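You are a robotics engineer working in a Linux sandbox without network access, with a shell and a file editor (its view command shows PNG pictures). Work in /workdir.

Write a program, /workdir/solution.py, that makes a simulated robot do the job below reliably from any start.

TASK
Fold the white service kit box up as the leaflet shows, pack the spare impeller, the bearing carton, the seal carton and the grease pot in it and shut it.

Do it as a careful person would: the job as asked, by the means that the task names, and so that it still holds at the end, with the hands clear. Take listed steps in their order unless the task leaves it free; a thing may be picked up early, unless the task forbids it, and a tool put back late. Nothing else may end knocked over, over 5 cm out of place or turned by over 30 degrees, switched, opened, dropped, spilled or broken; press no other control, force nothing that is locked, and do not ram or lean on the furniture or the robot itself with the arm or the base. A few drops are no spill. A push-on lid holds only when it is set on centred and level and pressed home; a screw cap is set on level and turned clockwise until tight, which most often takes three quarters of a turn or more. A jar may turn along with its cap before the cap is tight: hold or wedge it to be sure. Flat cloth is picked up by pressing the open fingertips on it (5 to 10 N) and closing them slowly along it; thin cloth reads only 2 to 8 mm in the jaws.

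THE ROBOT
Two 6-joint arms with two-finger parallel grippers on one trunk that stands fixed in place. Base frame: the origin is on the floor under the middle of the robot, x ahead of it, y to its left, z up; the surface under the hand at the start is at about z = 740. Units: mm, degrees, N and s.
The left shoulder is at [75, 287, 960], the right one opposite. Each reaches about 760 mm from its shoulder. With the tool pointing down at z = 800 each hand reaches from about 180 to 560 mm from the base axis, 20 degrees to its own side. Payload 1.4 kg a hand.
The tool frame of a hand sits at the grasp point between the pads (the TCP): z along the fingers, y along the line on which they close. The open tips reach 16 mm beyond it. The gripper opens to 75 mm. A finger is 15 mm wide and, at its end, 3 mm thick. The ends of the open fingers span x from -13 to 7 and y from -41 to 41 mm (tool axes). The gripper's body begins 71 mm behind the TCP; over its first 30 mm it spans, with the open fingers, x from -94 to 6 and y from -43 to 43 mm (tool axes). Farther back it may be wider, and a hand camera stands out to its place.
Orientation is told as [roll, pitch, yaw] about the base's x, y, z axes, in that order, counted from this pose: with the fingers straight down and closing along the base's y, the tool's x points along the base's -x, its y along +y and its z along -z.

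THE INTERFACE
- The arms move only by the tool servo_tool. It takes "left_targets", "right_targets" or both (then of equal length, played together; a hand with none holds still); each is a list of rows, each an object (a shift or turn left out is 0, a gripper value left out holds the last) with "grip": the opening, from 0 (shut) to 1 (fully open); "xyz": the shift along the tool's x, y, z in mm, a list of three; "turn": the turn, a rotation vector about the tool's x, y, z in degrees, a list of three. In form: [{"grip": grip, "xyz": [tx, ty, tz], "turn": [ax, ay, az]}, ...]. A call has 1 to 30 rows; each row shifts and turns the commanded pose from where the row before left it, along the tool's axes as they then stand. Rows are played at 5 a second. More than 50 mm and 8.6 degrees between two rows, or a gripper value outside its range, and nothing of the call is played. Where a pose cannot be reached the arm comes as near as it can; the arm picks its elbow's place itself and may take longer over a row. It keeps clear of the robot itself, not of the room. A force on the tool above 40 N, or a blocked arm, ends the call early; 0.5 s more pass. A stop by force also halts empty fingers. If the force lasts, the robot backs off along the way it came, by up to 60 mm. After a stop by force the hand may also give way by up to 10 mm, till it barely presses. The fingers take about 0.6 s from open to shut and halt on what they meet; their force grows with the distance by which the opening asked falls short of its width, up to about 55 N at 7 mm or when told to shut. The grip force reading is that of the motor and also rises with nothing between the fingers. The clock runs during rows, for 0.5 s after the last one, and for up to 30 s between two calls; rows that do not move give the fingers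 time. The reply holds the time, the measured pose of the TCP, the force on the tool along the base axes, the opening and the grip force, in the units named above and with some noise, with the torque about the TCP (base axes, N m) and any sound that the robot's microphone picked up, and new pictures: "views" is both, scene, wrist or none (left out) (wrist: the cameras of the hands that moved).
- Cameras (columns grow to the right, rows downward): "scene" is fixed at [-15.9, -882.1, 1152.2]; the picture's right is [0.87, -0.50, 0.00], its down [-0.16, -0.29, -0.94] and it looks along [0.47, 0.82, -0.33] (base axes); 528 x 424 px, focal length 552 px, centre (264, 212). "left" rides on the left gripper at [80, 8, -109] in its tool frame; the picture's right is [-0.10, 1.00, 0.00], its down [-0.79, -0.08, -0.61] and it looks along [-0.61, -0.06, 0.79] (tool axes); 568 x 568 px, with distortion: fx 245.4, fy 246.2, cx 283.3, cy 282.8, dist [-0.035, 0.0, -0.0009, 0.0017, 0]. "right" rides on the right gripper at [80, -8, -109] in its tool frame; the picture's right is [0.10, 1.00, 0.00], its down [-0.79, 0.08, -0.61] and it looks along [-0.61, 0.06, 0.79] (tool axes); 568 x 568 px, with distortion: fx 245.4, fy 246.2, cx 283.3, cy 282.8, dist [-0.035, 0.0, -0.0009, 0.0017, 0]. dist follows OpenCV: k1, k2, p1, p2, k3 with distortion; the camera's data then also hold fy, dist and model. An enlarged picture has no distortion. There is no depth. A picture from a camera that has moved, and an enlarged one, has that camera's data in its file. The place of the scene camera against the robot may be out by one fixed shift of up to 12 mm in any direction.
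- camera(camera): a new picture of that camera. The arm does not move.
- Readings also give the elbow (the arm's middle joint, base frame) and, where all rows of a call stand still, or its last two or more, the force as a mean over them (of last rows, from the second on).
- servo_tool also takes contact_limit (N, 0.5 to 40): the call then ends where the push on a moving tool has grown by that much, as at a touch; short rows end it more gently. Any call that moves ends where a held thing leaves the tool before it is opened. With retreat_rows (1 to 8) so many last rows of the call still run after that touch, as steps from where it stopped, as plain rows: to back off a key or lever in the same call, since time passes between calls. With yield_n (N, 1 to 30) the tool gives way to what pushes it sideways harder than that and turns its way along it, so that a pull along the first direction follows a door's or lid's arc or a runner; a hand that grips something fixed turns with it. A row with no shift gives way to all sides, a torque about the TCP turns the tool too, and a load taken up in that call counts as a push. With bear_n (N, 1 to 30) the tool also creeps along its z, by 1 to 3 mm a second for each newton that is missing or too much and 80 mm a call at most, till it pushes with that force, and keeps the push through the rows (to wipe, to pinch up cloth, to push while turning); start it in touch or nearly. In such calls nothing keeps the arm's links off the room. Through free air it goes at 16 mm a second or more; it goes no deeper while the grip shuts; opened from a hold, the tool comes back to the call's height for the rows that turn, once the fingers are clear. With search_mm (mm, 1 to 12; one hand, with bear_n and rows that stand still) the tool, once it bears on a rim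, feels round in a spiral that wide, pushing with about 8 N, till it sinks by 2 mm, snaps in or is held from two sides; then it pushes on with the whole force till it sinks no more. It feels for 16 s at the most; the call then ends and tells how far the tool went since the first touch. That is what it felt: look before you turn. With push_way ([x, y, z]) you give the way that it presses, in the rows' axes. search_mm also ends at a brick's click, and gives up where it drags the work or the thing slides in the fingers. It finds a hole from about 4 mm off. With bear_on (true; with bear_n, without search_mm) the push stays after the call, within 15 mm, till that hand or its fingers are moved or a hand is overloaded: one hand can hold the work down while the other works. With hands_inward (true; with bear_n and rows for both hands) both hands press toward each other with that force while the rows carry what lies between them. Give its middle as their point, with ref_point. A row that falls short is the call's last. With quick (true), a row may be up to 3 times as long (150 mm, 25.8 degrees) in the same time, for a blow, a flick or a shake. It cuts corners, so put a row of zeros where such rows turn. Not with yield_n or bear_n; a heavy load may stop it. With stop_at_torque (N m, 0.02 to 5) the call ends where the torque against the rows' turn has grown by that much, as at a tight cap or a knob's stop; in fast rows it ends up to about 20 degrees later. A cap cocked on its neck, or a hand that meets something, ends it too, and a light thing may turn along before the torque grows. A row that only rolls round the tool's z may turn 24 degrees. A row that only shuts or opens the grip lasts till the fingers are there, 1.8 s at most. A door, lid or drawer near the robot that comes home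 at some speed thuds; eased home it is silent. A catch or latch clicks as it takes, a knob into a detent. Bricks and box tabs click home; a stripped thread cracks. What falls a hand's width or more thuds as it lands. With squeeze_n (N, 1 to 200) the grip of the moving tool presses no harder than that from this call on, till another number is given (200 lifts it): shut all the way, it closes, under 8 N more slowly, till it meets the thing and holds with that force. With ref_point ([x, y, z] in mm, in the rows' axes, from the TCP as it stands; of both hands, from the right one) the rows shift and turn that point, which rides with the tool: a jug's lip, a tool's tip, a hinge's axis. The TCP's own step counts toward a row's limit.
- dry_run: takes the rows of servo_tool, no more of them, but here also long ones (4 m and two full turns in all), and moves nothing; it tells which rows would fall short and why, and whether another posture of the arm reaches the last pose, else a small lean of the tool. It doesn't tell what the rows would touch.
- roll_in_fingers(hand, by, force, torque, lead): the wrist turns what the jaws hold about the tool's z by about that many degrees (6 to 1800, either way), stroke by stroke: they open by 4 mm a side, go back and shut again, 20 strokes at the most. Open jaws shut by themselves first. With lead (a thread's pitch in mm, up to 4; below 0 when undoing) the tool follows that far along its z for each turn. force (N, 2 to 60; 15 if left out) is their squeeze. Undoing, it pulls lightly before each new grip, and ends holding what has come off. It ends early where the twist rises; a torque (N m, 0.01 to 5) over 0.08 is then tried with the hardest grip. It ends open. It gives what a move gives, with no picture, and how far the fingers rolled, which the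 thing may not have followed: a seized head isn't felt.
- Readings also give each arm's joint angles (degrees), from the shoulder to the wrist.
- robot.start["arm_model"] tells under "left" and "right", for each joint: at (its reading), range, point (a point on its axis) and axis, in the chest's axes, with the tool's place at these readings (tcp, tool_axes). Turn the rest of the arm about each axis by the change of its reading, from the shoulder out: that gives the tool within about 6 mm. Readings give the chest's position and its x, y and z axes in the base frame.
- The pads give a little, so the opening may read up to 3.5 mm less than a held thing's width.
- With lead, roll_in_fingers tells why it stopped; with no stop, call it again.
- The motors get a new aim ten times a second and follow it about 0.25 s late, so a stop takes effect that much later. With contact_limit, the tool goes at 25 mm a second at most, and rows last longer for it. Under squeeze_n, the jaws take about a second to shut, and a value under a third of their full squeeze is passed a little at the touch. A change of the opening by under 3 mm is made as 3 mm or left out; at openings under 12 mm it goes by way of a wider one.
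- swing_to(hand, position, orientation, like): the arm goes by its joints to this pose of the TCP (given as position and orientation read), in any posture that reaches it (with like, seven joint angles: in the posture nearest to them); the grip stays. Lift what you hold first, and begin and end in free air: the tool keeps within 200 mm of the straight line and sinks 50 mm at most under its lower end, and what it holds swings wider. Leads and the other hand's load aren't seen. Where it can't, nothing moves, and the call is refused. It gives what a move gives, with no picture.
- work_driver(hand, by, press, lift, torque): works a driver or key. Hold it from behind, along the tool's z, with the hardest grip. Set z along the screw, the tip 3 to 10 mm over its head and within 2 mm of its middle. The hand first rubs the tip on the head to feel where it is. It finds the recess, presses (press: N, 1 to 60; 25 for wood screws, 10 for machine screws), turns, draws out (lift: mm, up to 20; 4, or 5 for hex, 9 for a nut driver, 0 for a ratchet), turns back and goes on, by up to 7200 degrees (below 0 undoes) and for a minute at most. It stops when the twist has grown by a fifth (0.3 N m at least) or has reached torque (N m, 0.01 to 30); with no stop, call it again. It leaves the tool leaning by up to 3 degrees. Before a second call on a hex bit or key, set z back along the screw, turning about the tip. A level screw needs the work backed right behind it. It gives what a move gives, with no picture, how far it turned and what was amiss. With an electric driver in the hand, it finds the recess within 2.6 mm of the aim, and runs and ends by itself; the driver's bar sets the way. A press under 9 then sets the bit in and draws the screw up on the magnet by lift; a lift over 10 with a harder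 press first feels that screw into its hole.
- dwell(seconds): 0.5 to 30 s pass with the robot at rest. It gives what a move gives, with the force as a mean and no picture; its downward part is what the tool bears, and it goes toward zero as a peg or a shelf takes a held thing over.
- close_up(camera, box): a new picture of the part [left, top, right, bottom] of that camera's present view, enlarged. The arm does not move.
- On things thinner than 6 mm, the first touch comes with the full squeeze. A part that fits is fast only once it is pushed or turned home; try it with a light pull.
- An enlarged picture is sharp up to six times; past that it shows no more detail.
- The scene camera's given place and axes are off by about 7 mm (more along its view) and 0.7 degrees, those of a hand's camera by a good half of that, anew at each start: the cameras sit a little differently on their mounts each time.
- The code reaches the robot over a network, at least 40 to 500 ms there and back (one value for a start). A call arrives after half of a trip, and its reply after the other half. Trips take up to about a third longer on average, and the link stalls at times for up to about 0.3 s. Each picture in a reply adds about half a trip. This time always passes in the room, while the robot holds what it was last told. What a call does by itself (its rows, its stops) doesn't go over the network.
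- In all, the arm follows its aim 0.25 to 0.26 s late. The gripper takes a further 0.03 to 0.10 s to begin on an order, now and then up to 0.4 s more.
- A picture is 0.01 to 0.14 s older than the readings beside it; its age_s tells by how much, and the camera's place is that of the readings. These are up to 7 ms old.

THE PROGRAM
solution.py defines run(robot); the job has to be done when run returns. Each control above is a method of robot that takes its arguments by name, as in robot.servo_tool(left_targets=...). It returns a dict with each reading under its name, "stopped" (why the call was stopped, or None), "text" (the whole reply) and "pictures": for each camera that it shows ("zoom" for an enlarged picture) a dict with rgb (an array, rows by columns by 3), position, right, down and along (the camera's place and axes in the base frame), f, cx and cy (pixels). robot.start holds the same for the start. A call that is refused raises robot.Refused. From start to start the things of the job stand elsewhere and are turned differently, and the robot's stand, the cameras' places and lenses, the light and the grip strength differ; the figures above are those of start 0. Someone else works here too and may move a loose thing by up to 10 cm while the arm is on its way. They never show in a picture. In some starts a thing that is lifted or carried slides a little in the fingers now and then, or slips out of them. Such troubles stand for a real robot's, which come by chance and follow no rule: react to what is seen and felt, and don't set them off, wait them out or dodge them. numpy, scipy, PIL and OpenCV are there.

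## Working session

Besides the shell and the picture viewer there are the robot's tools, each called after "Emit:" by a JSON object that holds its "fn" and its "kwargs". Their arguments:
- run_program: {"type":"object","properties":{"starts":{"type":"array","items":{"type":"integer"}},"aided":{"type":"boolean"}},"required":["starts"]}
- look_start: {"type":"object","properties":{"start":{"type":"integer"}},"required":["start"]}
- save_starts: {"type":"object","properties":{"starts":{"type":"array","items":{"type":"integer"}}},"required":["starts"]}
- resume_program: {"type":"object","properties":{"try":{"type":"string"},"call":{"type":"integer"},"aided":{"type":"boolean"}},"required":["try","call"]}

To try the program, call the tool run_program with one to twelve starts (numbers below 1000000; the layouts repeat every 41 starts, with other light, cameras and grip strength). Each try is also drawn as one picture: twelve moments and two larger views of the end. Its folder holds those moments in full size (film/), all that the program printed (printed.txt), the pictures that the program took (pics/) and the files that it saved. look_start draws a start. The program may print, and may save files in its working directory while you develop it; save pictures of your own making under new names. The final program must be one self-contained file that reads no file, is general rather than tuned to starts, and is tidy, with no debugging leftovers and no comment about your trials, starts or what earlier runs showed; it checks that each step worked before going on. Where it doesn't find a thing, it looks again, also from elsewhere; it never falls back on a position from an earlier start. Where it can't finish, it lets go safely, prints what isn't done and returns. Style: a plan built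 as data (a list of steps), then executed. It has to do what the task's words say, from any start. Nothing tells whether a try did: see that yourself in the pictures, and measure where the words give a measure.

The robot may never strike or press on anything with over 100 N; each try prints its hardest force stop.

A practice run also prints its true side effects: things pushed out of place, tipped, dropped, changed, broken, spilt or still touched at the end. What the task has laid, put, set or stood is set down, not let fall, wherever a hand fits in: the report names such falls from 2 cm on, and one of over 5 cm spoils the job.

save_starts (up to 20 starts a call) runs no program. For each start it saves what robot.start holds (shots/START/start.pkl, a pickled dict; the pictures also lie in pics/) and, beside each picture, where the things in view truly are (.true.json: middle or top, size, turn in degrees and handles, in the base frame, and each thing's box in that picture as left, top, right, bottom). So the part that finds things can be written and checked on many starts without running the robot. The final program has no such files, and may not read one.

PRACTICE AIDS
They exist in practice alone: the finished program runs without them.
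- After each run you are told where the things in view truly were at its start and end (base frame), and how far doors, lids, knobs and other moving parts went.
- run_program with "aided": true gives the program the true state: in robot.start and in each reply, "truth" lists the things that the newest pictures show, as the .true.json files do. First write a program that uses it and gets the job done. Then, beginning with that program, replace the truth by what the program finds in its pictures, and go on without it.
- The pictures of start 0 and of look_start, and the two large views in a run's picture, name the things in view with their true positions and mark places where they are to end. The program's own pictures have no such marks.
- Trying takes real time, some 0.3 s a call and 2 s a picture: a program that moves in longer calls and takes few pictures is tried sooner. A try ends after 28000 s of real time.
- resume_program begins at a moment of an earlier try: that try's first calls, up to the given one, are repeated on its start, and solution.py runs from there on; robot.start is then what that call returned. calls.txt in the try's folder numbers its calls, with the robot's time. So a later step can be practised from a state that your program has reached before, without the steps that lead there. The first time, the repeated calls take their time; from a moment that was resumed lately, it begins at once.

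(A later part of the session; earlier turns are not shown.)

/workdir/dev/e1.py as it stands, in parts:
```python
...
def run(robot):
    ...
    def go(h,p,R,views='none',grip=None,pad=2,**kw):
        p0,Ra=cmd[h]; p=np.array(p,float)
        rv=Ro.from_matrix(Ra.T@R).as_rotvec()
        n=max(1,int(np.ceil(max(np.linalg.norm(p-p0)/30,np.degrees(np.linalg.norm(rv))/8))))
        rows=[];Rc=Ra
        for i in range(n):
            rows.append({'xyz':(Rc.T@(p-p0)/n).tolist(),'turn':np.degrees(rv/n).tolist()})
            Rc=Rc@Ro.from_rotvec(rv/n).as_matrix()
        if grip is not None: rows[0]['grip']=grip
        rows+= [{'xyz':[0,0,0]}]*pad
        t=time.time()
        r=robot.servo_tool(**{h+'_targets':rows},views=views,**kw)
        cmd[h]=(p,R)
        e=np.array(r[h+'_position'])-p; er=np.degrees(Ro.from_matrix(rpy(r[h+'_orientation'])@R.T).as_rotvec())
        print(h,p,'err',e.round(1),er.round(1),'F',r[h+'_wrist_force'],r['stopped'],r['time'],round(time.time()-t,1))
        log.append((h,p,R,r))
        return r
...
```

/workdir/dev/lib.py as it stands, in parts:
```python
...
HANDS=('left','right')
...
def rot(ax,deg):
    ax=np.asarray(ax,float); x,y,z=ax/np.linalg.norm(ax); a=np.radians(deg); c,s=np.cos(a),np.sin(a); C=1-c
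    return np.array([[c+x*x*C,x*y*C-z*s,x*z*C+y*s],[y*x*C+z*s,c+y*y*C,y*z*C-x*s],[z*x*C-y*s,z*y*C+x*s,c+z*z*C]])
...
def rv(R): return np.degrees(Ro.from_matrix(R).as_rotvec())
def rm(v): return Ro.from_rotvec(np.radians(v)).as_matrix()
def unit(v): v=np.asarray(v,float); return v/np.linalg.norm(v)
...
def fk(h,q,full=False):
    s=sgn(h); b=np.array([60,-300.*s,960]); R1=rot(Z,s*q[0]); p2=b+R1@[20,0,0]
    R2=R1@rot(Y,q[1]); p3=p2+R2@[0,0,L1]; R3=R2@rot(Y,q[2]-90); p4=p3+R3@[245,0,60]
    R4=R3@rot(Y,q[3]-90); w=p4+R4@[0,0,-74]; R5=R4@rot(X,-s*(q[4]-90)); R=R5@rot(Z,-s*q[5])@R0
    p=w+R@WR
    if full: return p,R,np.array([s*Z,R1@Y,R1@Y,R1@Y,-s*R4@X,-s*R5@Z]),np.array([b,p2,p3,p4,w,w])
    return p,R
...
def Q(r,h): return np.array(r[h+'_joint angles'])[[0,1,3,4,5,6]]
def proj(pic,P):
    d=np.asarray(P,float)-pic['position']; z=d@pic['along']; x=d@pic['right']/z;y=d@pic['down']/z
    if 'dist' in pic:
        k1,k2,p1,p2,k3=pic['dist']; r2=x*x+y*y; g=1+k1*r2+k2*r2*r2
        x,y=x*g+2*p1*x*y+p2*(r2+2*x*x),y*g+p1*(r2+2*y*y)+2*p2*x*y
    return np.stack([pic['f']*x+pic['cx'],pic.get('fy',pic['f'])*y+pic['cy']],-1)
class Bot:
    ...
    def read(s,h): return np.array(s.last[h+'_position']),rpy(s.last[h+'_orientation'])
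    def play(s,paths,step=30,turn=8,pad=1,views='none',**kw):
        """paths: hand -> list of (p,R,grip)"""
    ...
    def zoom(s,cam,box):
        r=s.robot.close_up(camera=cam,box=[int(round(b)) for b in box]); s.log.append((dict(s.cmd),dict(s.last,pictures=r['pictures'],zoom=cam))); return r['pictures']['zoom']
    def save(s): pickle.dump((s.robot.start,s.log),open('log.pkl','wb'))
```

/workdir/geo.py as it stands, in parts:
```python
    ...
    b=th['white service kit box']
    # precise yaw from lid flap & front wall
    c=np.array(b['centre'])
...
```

View /workdir/view/a.png

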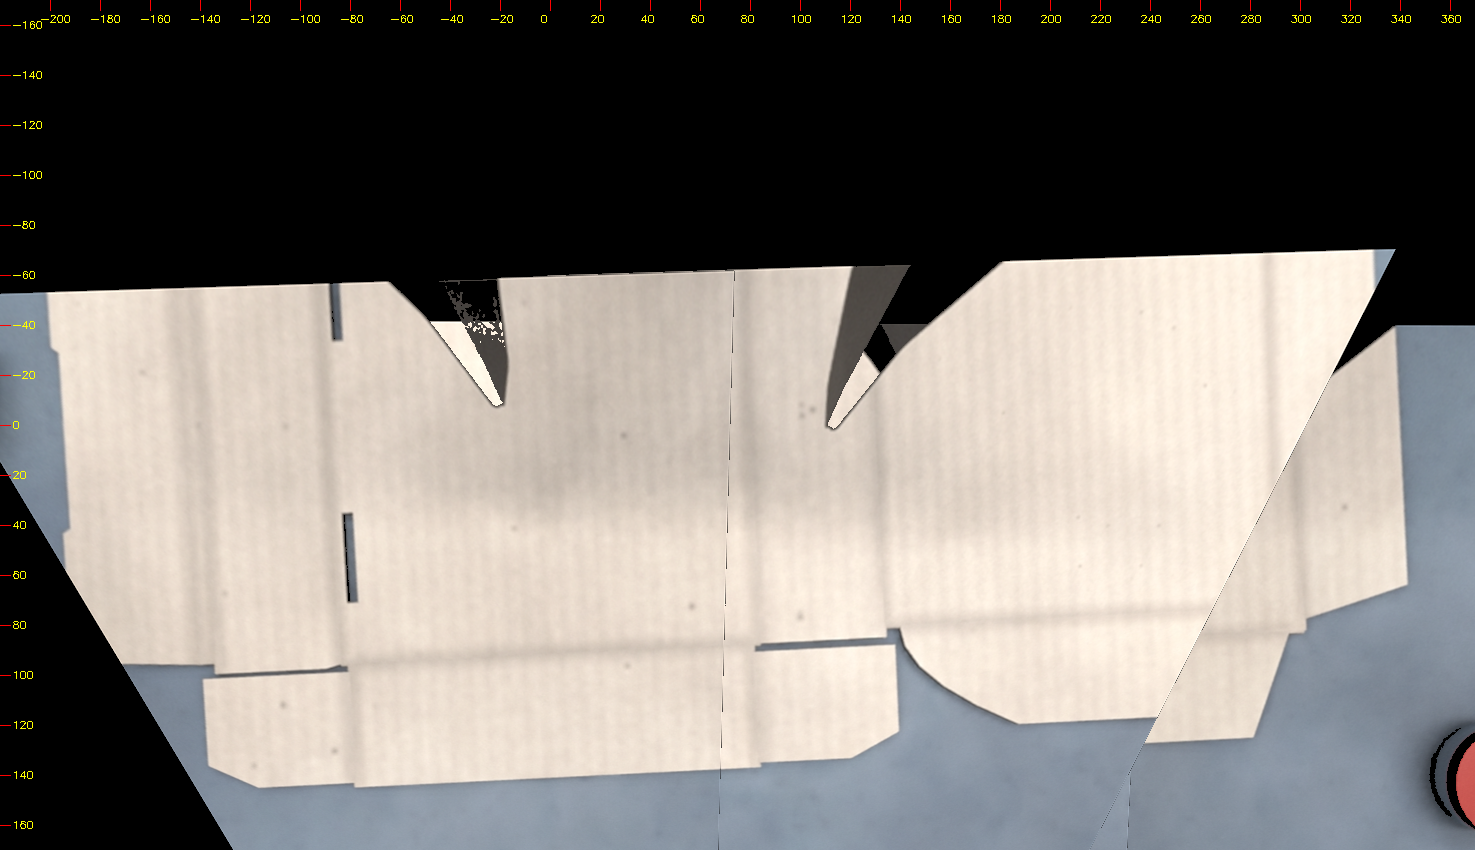

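```bash
cd /workdir/dev; cat > ba.py <<'EOF'
from lib import *
from scipy.optimize import least_squares
from scipy.ndimage import map_coordinates, gaussian_filter
import json
HALF=np.array([(0,-193),(36,-193),(37,-195.5),(69,-195.5),(70,-193),(92,-193),(92,-138),(96.5,-138),(96.5,-86.5),(98.5,-86.5),(98.5,-141),(135,-141),(145.5,-121),(145.5,-83),(147.5,-83),(147.5,83),(145.5,83),(145.5,121),(135,141),(99,141),(99,86.5),(96.5,86.5),(96.5,137.5),(92,137.5),(92,143),(100,145),(108,151),(116,161),(124,174),(131.5,192),(131.5,286),(92,300),(87,300.6),(75,342.5),(0,342.5)],float)
USE=[0,2,4,5,10,11,12,14,16,17,18,25,26,27,28,29,30,32,33]
def samples(H):
    P=[];N=[];I=[]
    for i in USE:
        a,b=H[i],H[i+1]; L=np.linalg.norm(HALF[i+1]-HALF[i]); n=max(1,int((L-4)/5)); d=unit(b-a)
        for t in (np.arange(n)+.5)/n:
            t=(2+t*(L-4))/L
            if i==10 and t<0.15 or i==18 and t>0.6: continue
            for m in (1,-1):
                P.append((a+(b-a)*t)*[m,1]); N.append(np.array([d[1],-d[0]])*[m,1]); I.append(i)
    return np.array(P),np.array(N),np.array(I)
def moved(pic,x):
    R=rm(x[3:6]); q=dict(pic); q['position']=pic['position']+x[:3]
    for k in ('right','down','along'): q[k]=R@pic[k]
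    return q
def world(P,z,box): return np.c_[P@box[1][:2,:2].T+box[0][:2],np.full(len(P),z)]
def measure(pic,box,H,rng,top=743):
    P,N,I=samples(H); W=world(P,top,box); Nw=np.c_[N@box[1][:2,:2].T,np.zeros(len(N))]
    u=proj(pic,W); t=proj(pic,W+np.cross(Z,Nw))-u; n=np.c_[t[:,1],-t[:,0]]; n/=np.linalg.norm(n,axis=1)[:,None]
    n*=np.sign(((proj(pic,W+Nw)-u)*n).sum(1))[:,None]
    d=W-pic['position']; z=d@pic['along']
    ok=(z>30)&(np.linalg.norm(d,axis=1)<z*1.9)&(u.min(1)>rng+6)&(u[:,0]<pic['rgb'].shape[1]-rng-6)&(u[:,1]<pic['rgb'].shape[0]-rng-6)
    s=np.arange(-rng-4,rng+4.01,.5); xy=u[:,None]+n[:,None]*s[None,:,None]
    im=pic['rgb'].astype(float); g=gaussian_filter(im[...,0],0.6); bl=gaussian_filter(im[...,2]-im[...,0],1.)
    G=map_coordinates(g,[xy[...,1],xy[...,0]],order=1); B=map_coordinates(bl,[xy[...,1],xy[...,0]],order=1)
    D=G[:,6:-10]-G[:,10:-6]; D=np.where((G[:,:-16]>165)&(B[:,16:]>12)&(G[:,16:]>70),D,0); k=D.argmax(1); r=np.arange(len(k))
    kk=np.clip(k,1,D.shape[1]-2); a,b,c=D[r,kk-1],D[r,kk],D[r,kk+1]; off=s[8:-8][kk]+.5*np.clip(.5*(a-c)/(a-2*b+c-1e-6),-1,1)
    ok&=D[r,k]>25
    face=(Nw*(-d)).sum(1)>0
    return ok,u+n*off[:,None],n,face
def fit(pic,box,H):
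    x=np.zeros(6)
    for rng in (30,20,10,5,3):
        zf=pic['f']/245
        ok,m,n,face=measure(moved(pic,x),box,H,int(rng*zf)); W=world(samples(H)[0],743,box)[ok]
        f=lambda x: np.r_[((proj(moved(pic,x),W)-m[ok])*n[ok]).sum(1)/zf,x[:3]/30,x[3:]/10]
        o=least_squares(f,x,loss='cauchy',f_scale=rng/5); x=o.x
    return x,ok,m,n,face,o.fun[:-6]
if __name__=='__main__':
    st,log=pickle.load(open('../runs/006_start0/log.pkl','rb'))
    box=(np.array([428.3,17.8,743.]),rot(Z,-175.3))
    data=[]
    for c,r in log:
        for k,pic in r['pictures'].items():
            h=r.get('zoom',k)
            if h=='scene': continue
            x,ok,m,n,face,res=fit(pic,box,HALF); data.append((h,r,pic,x,ok,m,n,face))
    # joint refinement of outline
    H=HALF.copy()
    for it in range(3):
        def unpack(p): return p[:H.size].reshape(-1,2),p[H.size:H.size+1],p[H.size+1:].reshape(-1,6)
        def f(p):
            H_,e,xs=unpack(p); P=samples(H_)[0]; out=[]
            for (h,r,pic,x,ok,m,n,face),xx in zip(data,xs):
                W=world(P,743,box); W[:,2]-=face*e[0]
                out.append(((proj(moved(pic,xx),W[ok])-m[ok])*n[ok]).sum(1)/(pic['f']/245)**.5)
            out.append((H_-HALF).ravel()*0.2); out.append([(H_[14,0]-147.5)*50,(H_[0,1]+H_[34,1]-149.5)*5]); out.append(H_[[0,34],0]*50)
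            return np.concatenate(out)
        o=least_squares(f,np.r_[H.ravel(),0,np.ravel([d[3] for d in data])],loss='cauchy',f_scale=.5,max_nfev=8)
        H,e,xs=unpack(o.x); print(e,np.median(abs(o.fun)))
        data=[(h,r,pic,xx)+measure(moved(pic,xx),box,H,int(3*pic['f']/245)) for (h,r,pic,*_),xx in zip(data,xs)]
    print(np.round(H,1).tolist())
    for h,r,pic,x,ok,*_ in data:
        p=np.array(r[h+'_position']); dp=pic['position']+x[:3]+rm(x[3:])@(p-pic['position'])-p
        print(h,'z' if 'zoom' in r else ' ',p.round(),np.round(r[h+'_orientation']),ok.sum(),'tcp err',dp.round(1),'rot',x[3:].round(1))
    pickle.dump((H,[(d[0],d[1],d[2],d[3],d[4].sum()) for d in data]),open('ba.pkl','wb'))
EOF
time python3 ba.py
```

```text
[-0.34] 0.13296252993642618
[-0.17] 0.11016628097338724
[-0.03] 0.10558801940539711
[[-0.0, -192.8], [36.0, -192.8], [37.0, -195.8], [69.0, -195.8], [70.0, -192.8], [90.8, -192.8], [94.5, -137.9], [96.5, -138.0], [96.5, -86.5], [98.5, -86.5], [98.5, -142.6], [136.3, -142.1], [145.7, -121.8], [145.6, -83.0], [147.5, -82.9], [147.1, 83.1], [145.2, 83.0], [145.2, 122.0], [135.1, 142.1], [99.0, 142.0], [99.0, 86.5], [96.5, 86.5], [96.5, 137.5], [92.0, 137.5], [92.0, 143.0], [99.7, 145.5], [108.1, 151.1], [116.9, 160.4], [125.1, 173.4], [134.2, 190.6], [134.1, 283.5], [92.0, 299.5], [86.7, 300.4], [75.1, 343.1], [-0.0, 342.6]]
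right   [428. -61. 907.] [ 0. -1.  1.] 237 tcp err [-6.8 -5.2  5. ] rot [ 0.8  0.9 -2.6]
right   [383. -32. 863.] [-1.  4.  1.] 212 tcp err [-5.6 -4.7  5.4] rot [-0.   0.9 -2.7]
right z [383. -32. 863.] [-1.  4.  1.] 44 tcp err [-1.1  4.5 -4.3] rot [-4.1  3.2 -2.4]
right z [383. -32. 863.] [-1.  4.  1.] 64 tcp err [-3.4 -6.9  3.6] rot [ 0.6  1.9 -2.7]
right   [ 403. -199.  852.] [-1. 10. -1.] 136 tcp err [ 0.3 -0.6  8.4] rot [ 0.9  2.3 -3.1]
right z [ 403. -199.  852.] [-1. 10. -1.] 48 tcp err [ 40.1 -51.1  -7.8] rot [18.2 20.3 -8.6]
right z [ 403. -199.  852.] [-1. 10. -1.] 37 tcp err [ 2.2 38.8 23.5] rot [-15.6   1.7  -0.3]
right   [430.   2. 836.] [ 1. -0.  1.] 116 tcp err [-7.1 -4.7  4.8] rot [ 0.4  1.  -2.6]
right   [426.  -2. 817.] [ 1.  1. 79.] 103 tcp err [ -4.6 -14.9   2.7] rot [ 0.4  1.1 -3.1]
right   [423.   2. 817.] [ -2.   1. -49.] 126 tcp err [-3.4  1.5  4.4] rot [ 0.1  1.6 -2.3]
right   [429.  -0. 821.] [28.  1. -1.] 108 tcp err [-6.5 -9.2  5.5] rot [ 0.3  2.7 -2. ]
right   [427.  -1. 817.] [ -1. -28.   2.] 97 tcp err [-12.4   4.   -4.1] rot [ 0.   0.9 -3.9]
right   [302. -98. 823.] [-1. -0. -1.] 164 tcp err [-6.  -1.7  4.4] rot [ 0.2  0.7 -2.5]
right   [ 444. -102.  802.] [ 44. -19.  -1.] 112 tcp err [-18.   -7.3   6.2] rot [ 0.8  2.3 -3.2]
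right   [430.   2. 836.] [ 2. -0.  1.] 117 tcp err [-6.7 -4.6  4.7] rot [ 0.6  1.  -2.6]
right   [ 350. -299.  825.] [ 0.  1. -1.] 129 tcp err [-4.8  1.9  6.2] rot [ 1.7  0.7 -2.6]
right   [430.   2. 836.] [ 1. -0.  1.] 117 tcp err [-6.6 -5.4  4.8] rot [ 0.5  0.9 -2.7]
left   [429.  60. 908.] [-1. -0. -1.] 168 tcp err [ 5.   0.9 -4.8] rot [ 0.1 -0.8 -2.4]
left   [382.  34. 859.] [ 1.  5. -1.] 177 tcp err [ 5.4  2.1 -6.5] rot [ 0.2 -0.6 -2.3]
left   [401. 200. 852.] [ 1. 11.  1.] 116 tcp err [ 3.8 -0.1 -5. ] rot [-0.5 -1.  -2.2]
left   [428.  -2. 839.] [-1. -0. -1.] 103 tcp err [ 5.5  1.8 -6.2] rot [ 0.2 -0.6 -2.5]
left   [427.   2. 818.] [ -1.   1. -79.] 80 tcp err [ 5.6  0.1 -7.9] rot [ 0.3 -0.  -2.1]
left   [424.  -3. 818.] [ 2.  1. 48.] 114 tcp err [-0.6  2.3 -6.9] rot [ 0.5 -0.6 -2.9]
left   [427.  -0. 823.] [-28.   1.   1.] 132 tcp err [ 3.9  0.6 -6.7] rot [ 0.5 -1.6 -2.2]
left   [427.   1. 819.] [  1. -28.  -2.] 94 tcp err [ 3.5 -1.8 -4.3] rot [ 2.2 -0.1 -1.6]
left   [305.  97. 825.] [ 1. -0.  0.] 128 tcp err [ 3.7  0.6 -4.9] rot [ 0.3 -0.7 -2.4]
left   [444. 100. 802.] [-44. -19.   0.] 138 tcp err [ 4.1 -0.3 -3. ] rot [ 0.8 -2.2 -1.7]
left   [430.  -2. 839.] [-1. -0. -1.] 100 tcp err [ 5.3  1.8 -6.3] rot [ 0.2 -0.6 -2.5]
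real	0m9.688s
user	0m10.854s
sys	0m0.595s
```

```bash
cd /workdir/dev; cat > cal.py <<'EOF'
from ba import *
H,D=pickle.load(open('ba.pkl','rb'))
box=(np.array([428.3,17.8,743.]),rot(Z,-175.3))
def tau(h,q):
    p,R,A,P=fk(h,q,True); ms=[(1.5,(P[1]+P[2])/2,2),(1.,(P[2]+P[3])/2,3),(.45,(P[3]+P[4])/2,4),(.4,P[4]+R@[0,0,20],5),(.7,P[4]+R@[8,0,85],6)]
    return np.array([sum(m*9.8e-3*np.cross(c-P[j],-Z)@A[j] for m,c,k in ms if j<k) for j in range(6)])
def campose(h,r,pic,x,mode):
    q=Q(r,h); p0,Ra=fk(h,q); t=tau(h,q)
    dq=x[:6].copy()
    if mode>=1: dq+=x[12:18]*t
    if mode>=2: dq+=x[18:24]*np.tanh(t/0.03)
    p1,Rb=fk(h,q+dq); dR=Rb@Ra.T@rm(Ra@x[9:12])
    pos=p1+Rb@(Ra.T@(pic['position']-p0)+x[6:9])
    return np.r_[pos-pic['position'],rv(dR)]
for h in HANDS:
  ds=[(r,pic,x)+measure(moved(pic,x),box,H,3) for hh,r,pic,x,n in D if hh==h and 'zoom' not in r]
  W=world(samples(H)[0],743,box)
  for mode in (0,1,2):
    def f(x): return np.concatenate([((proj(moved(pic,campose(h,r,pic,x,mode)),W[ok])-m[ok])*n[ok]).sum(1) for r,pic,_,ok,m,n,face in ds]+[x[:6]/2,x[6:9]/2,x[9:12]/.2,x[12:]/.5])
    o=least_squares(f,np.zeros(24),loss='soft_l1'); x=o.x
    print(h,mode,np.median(abs(o.fun)).round(2),'dq',x[:6],'mount',x[6:12],'sag',x[12:18],'play',x[18:])
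    E=[]
    for r,pic,xx,*_ in ds:
        y=campose(h,r,pic,x,mode); p=np.array(r[h+'_position'])-pic['position']
        E.append(np.r_[xx[:3]+rm(xx[3:])@p-y[:3]-rm(y[3:])@p,xx[3:]-y[3:]])
    print('   rms',np.sqrt(np.mean(np.square(E),0)),'max',np.abs(E).max(0))
  print(np.round(E,1).tolist())
EOF
python3 cal.py; python3 -c "
from lib import *
ims=[]
for h in HANDS:
  row=[]
  for i in range(6):
    pic=pickle.load(open(f'../shots/{i}/start.pkl','rb'))['pictures'][h]; a=cv2.resize(pic['rgb'][230:420,80:480],None,fx=.8,fy=.8); row.append(np.clip(255*(a/255.)**0.6,0,255).astype(np.uint8)); print(h,pic['f'],pic['fy'],pic['cx'],pic['cy'],pic['dist'],pic['rgb'].shape)
  ims.append(np.hstack(row))
cv2.imwrite('../view/a.png',np.vstack(ims)[...,::-1])
"
```

```text
left 0 0.59 dq [-0.29  0.78  0.59 -1.5  -0.57 -2.8 ] mount [-2.67 -1.48 -2.54 -0.73 -0.47  0.03] sag [0. 0. 0. 0. 0. 0.] play [0. 0. 0. 0. 0. 0.]
   rms [1.47 2.51 0.98 0.46 0.47 0.28] max [3.28 4.94 1.58 1.18 1.09 0.53]
left 1 0.56 dq [-0.27  0.27 -0.12 -1.33 -0.51 -2.77] mount [-2.5  -1.77  1.1  -0.77 -0.57  0.03] sag [ 0.   -0.    0.2   0.48 -0.09  0.03] play [0. 0. 0. 0. 0. 0.]
   rms [1.32 2.22 0.9  0.46 0.35 0.29] max [2.91 4.99 1.65 1.32 0.9  0.48]
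left 2 0.52 dq [-0.32  0.16  0.44 -1.02 -0.73 -2.79] mount [-2.47 -1.87  1.7  -0.91 -0.64  0.04] sag [ 0.    0.01  0.04 -0.02 -0.08  0.05] play [-0.    0.01  0.03  0.23  0.05  0.03]
   rms [1.32 2.21 0.89 0.53 0.38 0.29] max [3.21 4.68 1.53 1.58 1.   0.49]
[[-0.9, -0.1, 1.1, -0.1, -0.2, 0.1], [0.1, 1.1, -0.3, 0.3, -0.1, 0.2], [-0.8, -1.7, 1.5, -0.1, -0.2, 0.3], [0.1, 0.5, -0.2, -0.0, -0.1, 0.0], [1.7, 4.1, -1.1, 1.6, 0.7, 0.4], [-3.2, -1.4, -1.4, 0.2, -1.0, -0.4], [0.7, -1.8, -1.3, 0.1, -0.1, -0.2], [0.5, -4.7, -0.4, 0.6, 0.0, 0.5], [-0.4, -0.6, -0.3, 0.2, -0.2, 0.1], [1.8, -2.3, -0.0, 0.0, 0.0, -0.5], [-0.1, 0.4, -0.3, -0.0, -0.1, 0.0]]
right 0 0.8 dq [-1.12  1.81 -0.69  0.45 -1.88  1.61] mount [  8.04   1.33 -13.87   0.52  -0.85  -0.04] sag [0. 0. 0. 0. 0. 0.] play [0. 0. 0. 0. 0. 0.]
   rms [2.75 3.3  2.07 0.41 0.64 0.64] max [7.32 6.77 4.71 0.57 1.21 1.84]
right 1 0.65 dq [-0.85  1.66 -2.65  0.27 -1.47  1.87] mount [  6.38   0.44 -10.58   0.29  -0.72  -0.05] sag [ 0.   -0.06  0.57  0.44 -0.39  0.98] play [0. 0. 0. 0. 0. 0.]
   rms [2.52 3.47 1.44 0.4  0.57 0.66] max [7.52 8.93 3.11 0.62 1.68 1.83]
right 2 0.61 dq [-0.81  2.18 -3.15  0.27 -1.5   1.9 ] mount [  7.23  -0.44 -10.96   0.18  -0.74  -0.03] sag [ 0.   -0.09  0.63  0.6  -1.27  0.02] play [-0.    0.09 -0.11 -0.13  0.23  0.34]
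   rms [2.57 3.23 1.54 0.45 0.58 0.71] max [8.04 8.14 4.11 0.79 1.72 1.91]
[[-0.8, -3.1, 0.4, 0.5, -0.3, 0.1], [-0.7, -3.0, -0.6, -0.0, -0.2, 0.0], [3.9, -0.3, 1.3, 0.4, 1.7, -0.2], [-0.7, -1.3, -0.0, 0.3, -0.1, 0.0], [-1.5, -5.4, -1.1, -0.5, -0.6, -0.3], [-0.3, 0.2, -0.7, 0.5, 0.0, 0.4], [0.3, -0.5, 0.7, -0.2, 0.5, 0.2], [0.3, 8.1, -1.5, -0.6, -0.6, -1.9], [0.1, -1.9, -2.5, 0.0, -0.4, 0.2], [-8.0, 3.0, 4.1, -0.8, 0.0, -1.6], [-0.5, -1.1, -0.1, 0.4, -0.2, 0.1], [1.3, 1.0, -0.9, 0.5, 0.1, 0.1], [-0.3, -1.9, 0.1, 0.4, -0.2, -0.0]]
left 245.4 246.2 283.3 282.8 [-0.04  0.   -0.    0.    0.  ] (568, 568, 3)
left 245.4 246.2 283.3 282.8 [-0.04  0.   -0.    0.    0.  ] (568, 568, 3)
left 245.4 246.2 283.3 282.8 [-0.04  0.   -0.    0.    0.  ] (568, 568, 3)
left 245.4 246.2 283.3 282.8 [-0.04  0.   -0.    0.    0.  ] (568, 568, 3)
left 245.4 246.2 283.3 282.8 [-0.04  0.   -0.    0.    0.  ] (568, 568, 3)
left 245.4 246.2 283.3 282.8 [-0.04  0.   -0.    0.    0.  ] (568, 568, 3)
right 245.4 246.2 283.3 282.8 [-0.04  0.   -0.    0.    0.  ] (568, 568, 3)
right 245.4 246.2 283.3 282.8 [-0.04  0.   -0.    0.    0.  ] (568, 568, 3)
right 245.4 246.2 283.3 282.8 [-0.04  0.   -0.    0.    0.  ] (568, 568, 3)
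right 245.4 246.2 283.3 282.8 [-0.04  0.   -0.    0.    0.  ] (568, 568, 3)
right 245.4 246.2 283.3 282.8 [-0.04  0.   -0.    0.    0.  ] (568, 568, 3)
right 245.4 246.2 283.3 282.8 [-0.04  0.   -0.    0.    0.  ] (568, 568, 3)
```

View /workdir/view/a.png

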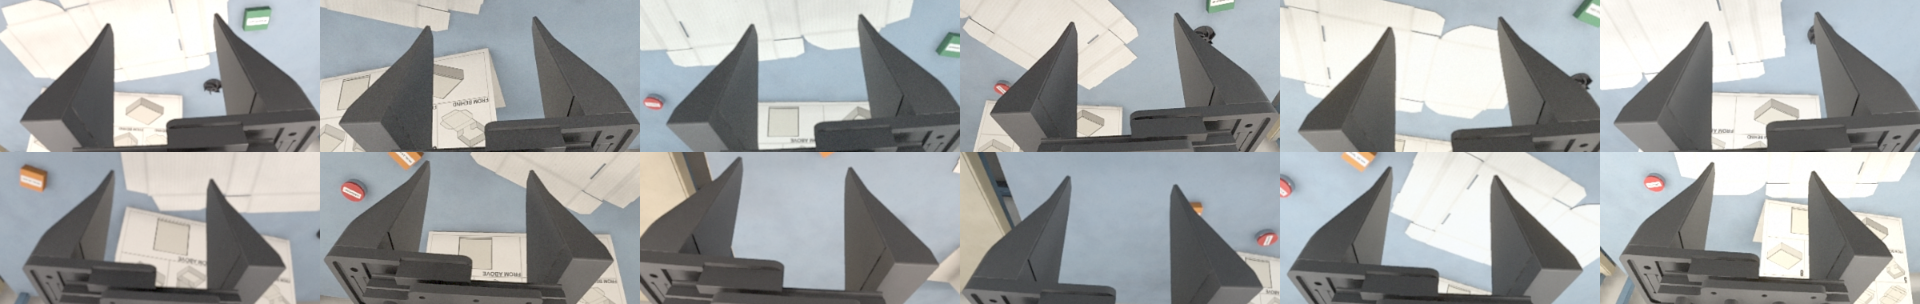

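```bash
cd /workdir
cd dev; cat > ex.py <<'EOF'
from lib import *
import ba
H=pickle.load(open('/workdir/dev/ba.pkl','rb'))[0]
SH={'':'box','right side':'RS','left side':'LS','right front ear':'RFE','left front ear':'LFE','right back ear':'RBE','left back ear':'LBE','front wall':'FW','wall top':'WT','inner wall':'IW','back wall':'BW','lid':'LID','lid flap':'FL','right lid wing':'RW','left lid wing':'LW'}
def angles(r):
    o={}
    for t in r.get('truth',[]):
        n=t['name'][22:]
        if t['name'].startswith('white') and n in SH:
            o[SH[n]]=t['now'] if 'now' in t else (t['centre'],t['yaw'],t['tilt'])
    return o
def show(r): return ' '.join(f'{k}={v}' for k,v in angles(r).items() if k=='box' or abs(v)>.6)
def tool(z,x):
    z=unit(z); x=unit(np.asarray(x,float)-z*(np.asarray(x)@z)); return np.c_[x,np.cross(z,x),z]
class Ex(Bot):
    def __init__(s,robot,box):
        super().__init__(robot); s.box=box; s.dR={h:np.eye(3) for h in HANDS}; s.dp={h:np.zeros(3) for h in HANDS}; s.at={h:np.zeros(3) for h in HANDS}
    def W(s,b): return np.array([*s.box[0][:2],740.])+s.box[1]@np.asarray(b,float)
    def tocmd(s,h,b,Rb,tip):
        R=s.box[1]@Rb; p=s.W(b)-R@np.asarray(tip,float)
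        return p-s.dp[h],s.dR[h].T@R
    def where(s,h,tip):
        p,R=s.read(h); return s.box[1].T@(p+s.dp[h]+s.dR[h]@R@np.asarray(tip,float)-s.W([0,0,0]))
    def path(s,h,pts,tip=(0.5,0,16),**kw): return s.play({h:[s.tocmd(h,b,Rb,tip)+(g,) for b,Rb,g in pts]},**kw)
    def look(s,h):
        pic=s.robot.camera(camera=h)['pictures'][h]
        x,ok,*_=ba.fit(pic,s.box,H); p=s.read(h)[0]
        s.dR[h]=rm(x[3:]); s.dp[h]=pic['position']+x[:3]+s.dR[h]@(p-pic['position'])-p; print('look',h,ok.sum(),s.dp[h],x[3:])
    def rep(s,tag,h,tip=(0.5,0,16),cam='scene'):
        r=s.robot.camera(camera=cam); print(tag,s.where(h,tip).round(1),'F',(s.box[1].T@s.last[h+'_wrist_force']).round(1),show(r))
    def snap(s,c=(0,30,30),half=60):
        u=proj(s.robot.start['pictures']['scene'] if 'scene' in s.robot.start.get('pictures',{}) else s.robot.camera(camera='scene')['pictures']['scene'],s.W(c))
        x0=np.clip(u[0]-half*1.245,0,528-2.49*half); y0=np.clip(u[1]-half,0,424-2*half); s.zoom('scene',[x0,y0,x0+2.49*half,y0+2*half])
BOX0=(np.array([428.3,17.8,743.]),rot(Z,-175.3))
EOF
cat > e3.py <<'EOF'
import sys; sys.path.insert(0,'/workdir/dev')
from ex import *
def run(robot):
    b=Ex(robot,BOX0)
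    try:
        Rh=tool([-.2,.35,-1],[0.3,-1,0])
        b.path('left',[([-20,-50,90],Rh,0)],pad=3); b.look('left')
        b.path('left',[([-20,-50,20],Rh,0),([-20,-50,-8],Rh,0)],step=10,pad=3); b.rep('hold','left')
        Rl=tool([-np.sin(np.radians(20)),0,-np.cos(np.radians(20))],[0,1,0])
        tip=np.array([0.5,37.5*np.sign(Rl[0,1]),16])
        b.path('right',[([160,10,90],Rl,1)],tip,pad=3); b.look('right')
        b.path('right',[([160,10,20],Rl,1),([160,10,-5],Rl,1)],tip,step=10,pad=3); b.rep('down','right',tip)
        b.path('right',[([140,10,-3],Rl,1)],tip,step=4,pad=3); b.rep('in','right',tip); b.snap([147,10,10],36)
        for a in (10,20,30,45,60,75,90):
            r=43; b.path('right',[([96.5+r*np.cos(np.radians(a)),10,r*np.sin(np.radians(a))],Rl,1)],tip,step=4,pad=2); b.rep(f'arc{a}','right',tip)
            if a in (10,30,90): b.snap([120,10,20],36)
        b.path('right',[([160,10,45],Rl,1)],tip,step=10,pad=3); b.rep('back','right',tip)
        robot.dwell(seconds=10); b.rep('later','right',tip)
    finally: b.save()
EOF
cp e3.py ../solution.py
cat > mont.py <<'EOF'
import sys,glob,cv2,numpy as np
run=sorted(glob.glob('/workdir/runs/*'))[-1] if len(sys.argv)<2 or sys.argv[1]=='-' else glob.glob(f'/workdir/runs/{sys.argv[1]}*')[0]
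pat=sys.argv[2] if len(sys.argv)>2 else 'zoom'
f=sorted(x for p in pat.split(',') for x in glob.glob(f'{run}/pics/*{p}*.png'))
if len(sys.argv)>3: f=eval('f['+sys.argv[3]+']') if ':' in sys.argv[3] else [f[int(i)] for i in sys.argv[3].split(',')]
w=int(sys.argv[4]) if len(sys.argv)>4 else 400; nc=min(len(f),max(1,1600//w))
ims=[]
for x in f:
    a=cv2.imread(x); s=min(w/a.shape[1],w*.85/a.shape[0]); a=cv2.resize(a,None,fx=s,fy=s,interpolation=cv2.INTER_AREA); c=np.zeros((int(w*.85)+1,w,3),np.uint8); c[:a.shape[0],:a.shape[1]]=a; cv2.putText(c,x.split('/')[-1][:-4],(3,14),0,.45,(0,255,255)); ims.append(c)
ims+=[ims[0]*0]*(-len(ims)%nc)
cv2.imwrite('/workdir/view/a.png',np.vstack([np.hstack(ims[i:i+nc]) for i in range(0,len(ims),nc)])); print(run,len(f))
EOF
```

```text
(no output)
```

Emit:
{"fn": "run_program", "kwargs": {"starts": [0], "aided": true}}

```text
start 0: the program ran to its end; ended at 45 s after 32 calls; force stops 0; side effects: sk box is still touched; picture: runs/007_start0/film.png
truly, at the start (base frame, mm): white service kit box middle [428.0, 18.0, 741.0], turned -175.0 degrees; spare impeller middle [639.0, 179.0, 749.0], turned 109.0 degrees; white service kit box inside top [428.0, 16.0, 743.0], turned -175.0 degrees; bearing carton middle [424.0, 270.0, 748.0], turned -92.0 degrees; seal carton middle [508.0, -498.0, 749.0], turned -111.0 degrees; grease pot middle [302.0, -366.0, 749.0], turned -155.0 degrees; white service kit box right lid wing middle [334.0, -213.0, 741.0], turned to 0.0 degrees (shut 90.0, open 0.0); white service kit box lid middle [446.0, -201.0, 741.0], turned to 0.0 degrees (shut 90.0, open 0.0); white service kit box lid flap middle [454.0, -303.0, 741.0], turned to 0.0 degrees (shut 90.0, open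 0.0); white service kit box right back ear middle [315.0, -104.0, 741.0], turned to 0.0 degrees (shut 90.0, open 0.0); white service kit box right front ear middle [297.0, 120.0, 741.0], turned to -0.0 degrees (shut 90.0, open 0.0); white service kit box back wall middle [437.0, -94.0, 741.0], turned to -0.0 degrees (shut 90.0, open 0.0); white service kit box right side middle [306.0, 8.0, 741.0], turned to 0.0 degrees (shut 90.0, open 0.0); white service kit box left lid wing middle [557.0, -195.0, 741.0], turned to 0.0 degrees (shut 90.0, open 0.0); white service kit box front wall middle [419.0, 130.0, 741.0], turned to -0.0 degrees (shut 90.0, open 0.0); white service kit box wall top middle [416.0, 158.0, 741.0], turned to -0.0 degrees (shut 90.0, open 0.0)
truly, at the end (base frame, mm): white service kit box middle [431.0, 17.0, 741.0], turned -175.0 degrees; spare impeller middle [639.0, 179.0, 749.0], turned 109.0 degrees; white service kit box inside top [431.0, 16.0, 743.0], turned -175.0 degrees; bearing carton middle [424.0, 270.0, 748.0], turned -92.0 degrees; seal carton middle [508.0, -498.0, 749.0], turned -111.0 degrees; grease pot middle [302.0, -366.0, 749.0], turned -155.0 degrees; white service kit box right side middle [309.0, 8.0, 741.0], turned to 0.0 degrees (shut 90.0, open 0.0); white service kit box front wall middle [422.0, 129.0, 741.0], turned to 0.0 degrees (shut 90.0, open 0.0); white service kit box wall top middle [420.0, 158.0, 742.0], turned to -0.0 degrees (shut 90.0, open 0.0); white service kit box inner wall middle [417.0, 186.0, 742.0], turned to -0.0 degrees (shut 90.0, open 0.0); white service kit box left front ear middle [543.0, 139.0, 742.0], turned to 0.0 degrees (shut 90.0, open 0.0); white service kit box left side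 middle [553.0, 27.0, 741.0], turned to 0.0 degrees (shut 90.0, open 0.0); white service kit box right back ear middle [318.0, -104.0, 741.0], turned to 0.0 degrees (shut 90.0, open 0.0); white service kit box right front ear middle [300.0, 120.0, 742.0], turned to 0.0 degrees (shut 90.0, open 0.0); white service kit box back wall middle [440.0, -95.0, 741.0], turned to 0.0 degrees (shut 90.0, open 0.0); white service kit box left back ear middle [561.0, -84.0, 741.0], turned to 0.0 degrees (shut 90.0, open 0.0)
truly, parts that move: white service kit box right lid wing turns from 90 (shut) to 0 (open) degrees: 0 at the start, 0 to 0 on the way, 0 at the end; white service kit box lid turns from 90 (shut) to 0 (open) degrees: 0 at the start, 0 to 0 on the way, 0 at the end; white service kit box lid flap turns from 90 (shut) to 0 (open) degrees: 0 at the start, 0 to 0 on the way, 0 at the end; white service kit box right back ear turns from 90 (shut) to 0 (open) degrees: 0 at the start, 0 to 0 on the way, 0 at the end; white service kit box right front ear turns from 90 (shut) to 0 (open) degrees: -0 at the start, -0 to -0 on the way, 0 at the end; white service kit box back wall turns from 90 (shut) to 0 (open) degrees: -0 at the start, -0 to -0 on the way, 0 at the end; white service kit box right side turns from 90 (shut) to 0 (open) degrees: 0 at the start, 0 to 0 on the way, 0 at the end; white service kit box left lid wing turns from 90 (shut) to 0 (open) degrees: 0 at the start, 0 to 0 on the way, 0 at the end
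look left 154 [ 3.91 -3.21 -2.84] [ 0.83 -1.13 -2.49]
hold [-24.8 -46.9   3.4] F [0.8 0.8 0.7] box=([428.0, 18.0, 741.0], -175.0, 0)
look right 124 [ -3.19 -15.82  -0.36] [ 0.53  1.4  -2.2 ]
down [158.4   4.8   6.6] F [-0.4 -0.9  4.2] box=([428.0, 18.0, 741.0], -175.0, 0)
in [156.    7.    5.9] F [5.3 1.6 6.3] box=([428.0, 18.0, 741.0], -175.0, 0)
arc10 [147.5   9.6   7.5] F [1.7 1.4 0.7] box=([431.0, 17.0, 742.0], -175.0, 0)
arc20 [145.2   9.2   9.8] F [ 0.8  1.1 -0.3] box=([431.0, 17.0, 741.0], -175.0, 0)
arc30 [142.7  10.9  12.6] F [ 0.6  1.6 -0.6] box=([431.0, 17.0, 741.0], -175.0, 0)
arc45 [136.3  12.1  18.8] F [ 0.4 -0.5 -1.5] box=([431.0, 17.0, 741.0], -175.0, 0)
ODD 27.8 None ['right hand out of reach, approached as far as the arm can: row 3 (row 3: the arm would meet the other arm; short by 4.0 mm and 0.0 degrees)']
arc60 [129.7  11.7  23.9] F [ 1.5  0.7 -0.9] box=([431.0, 17.0, 741.0], -175.0, 0)
ODD 29.0 None ['right hand out of reach, approached as far as the arm can: row 1 (row 1: the arm would meet the other arm; short by 4.0 mm and 0.0 degrees)']
arc75 [129.6  11.7  24. ] F [ 1.6  0.4 -1.5] box=([431.0, 17.0, 741.0], -175.0, 0)
ODD 30.2 None ['right hand out of reach, approached as far as the arm can: row 1 (row 1: the arm would meet the other arm; short by 3.0 mm and 0.0 degrees)']
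arc90 [129.4  11.6  24.2] F [ 0.9  0.9 -0.9] box=([431.0, 17.0, 741.0], -175.0, 0)
back [185.7  11.   28.7] F [-1.4 -1.1 -0.7] box=([431.0, 17.0, 741.0], -175.0, 0)
later [185.7  11.   28.7] F [-1.4 -1.1 -0.7] box=([431.0, 17.0, 741.0], -175.0, 0)
```

```bash
cd /workdir/dev; python3 mont.py - zoom,scene 2:9 520; python3 -c "
from ex import *
st,log=pickle.load(open('../runs/007_start0/log.pkl','rb'))
print([('truth' in r, len(r.get('truth',[]))) for c,r in log])
for c,r in log[:5]: print([ (np.array(r[h+'_position'])-c[h][0]).round(1) for h in HANDS], r['left_wrist_force'],r['right_wrist_force'], r['left_ft_torque'],r['right_ft_torque'])
"
```

```text
/workdir/runs/007_start0 7
[(True, 16), (True, 16), (True, 16), (True, 16), (True, 16), (True, 16), (True, 16), (True, 16), (True, 16), (True, 16), (True, 16), (True, 16), (True, 16), (True, 16), (True, 16), (True, 16), (True, 16)]
[array([-3.7,  2.8,  3.1]), array([ 0.2, -0.2,  0. ])] [-2.2, 0.8, 0.7] [0.4, -0.3, -0.4] [0.03, 0.0, 0.02] [0.02, 0.01, -0.01]
[array([ 4.7, -2.7, 11.3]), array([ 0.2, -0.2, -0.1])] [-0.7, -0.9, 0.7] [-0.5, 0.7, 0.2] [0.0, 0.02, -0.01] [0.0, 0.04, 0.01]
[array([ 4.5, -2.3, 10.7]), array([-2.6,  1. ,  5.8])] [-0.8, 0.2, 1.3] [-0.4, -0.4, 0.8] [0.04, 0.0, -0.02] [-0.01, 0.01, 0.01]
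[array([ 4.2, -1.9, 10.2]), array([ 1.3,  4.2, 11.5])] [-1.0, -1.1, 0.3] [0.3, 0.9, 4.2] [0.04, -0.02, 0.0] [0.0, 0.19, -0.02]
[array([ 4.1, -1.7, 10.2]), array([-15.4,   1.5,   8.1])] [0.2, -0.2, 1.2] [-5.2, -2.0, 6.3] [0.05, 0.01, -0.04] [-0.01, 0.22, -0.04]
```

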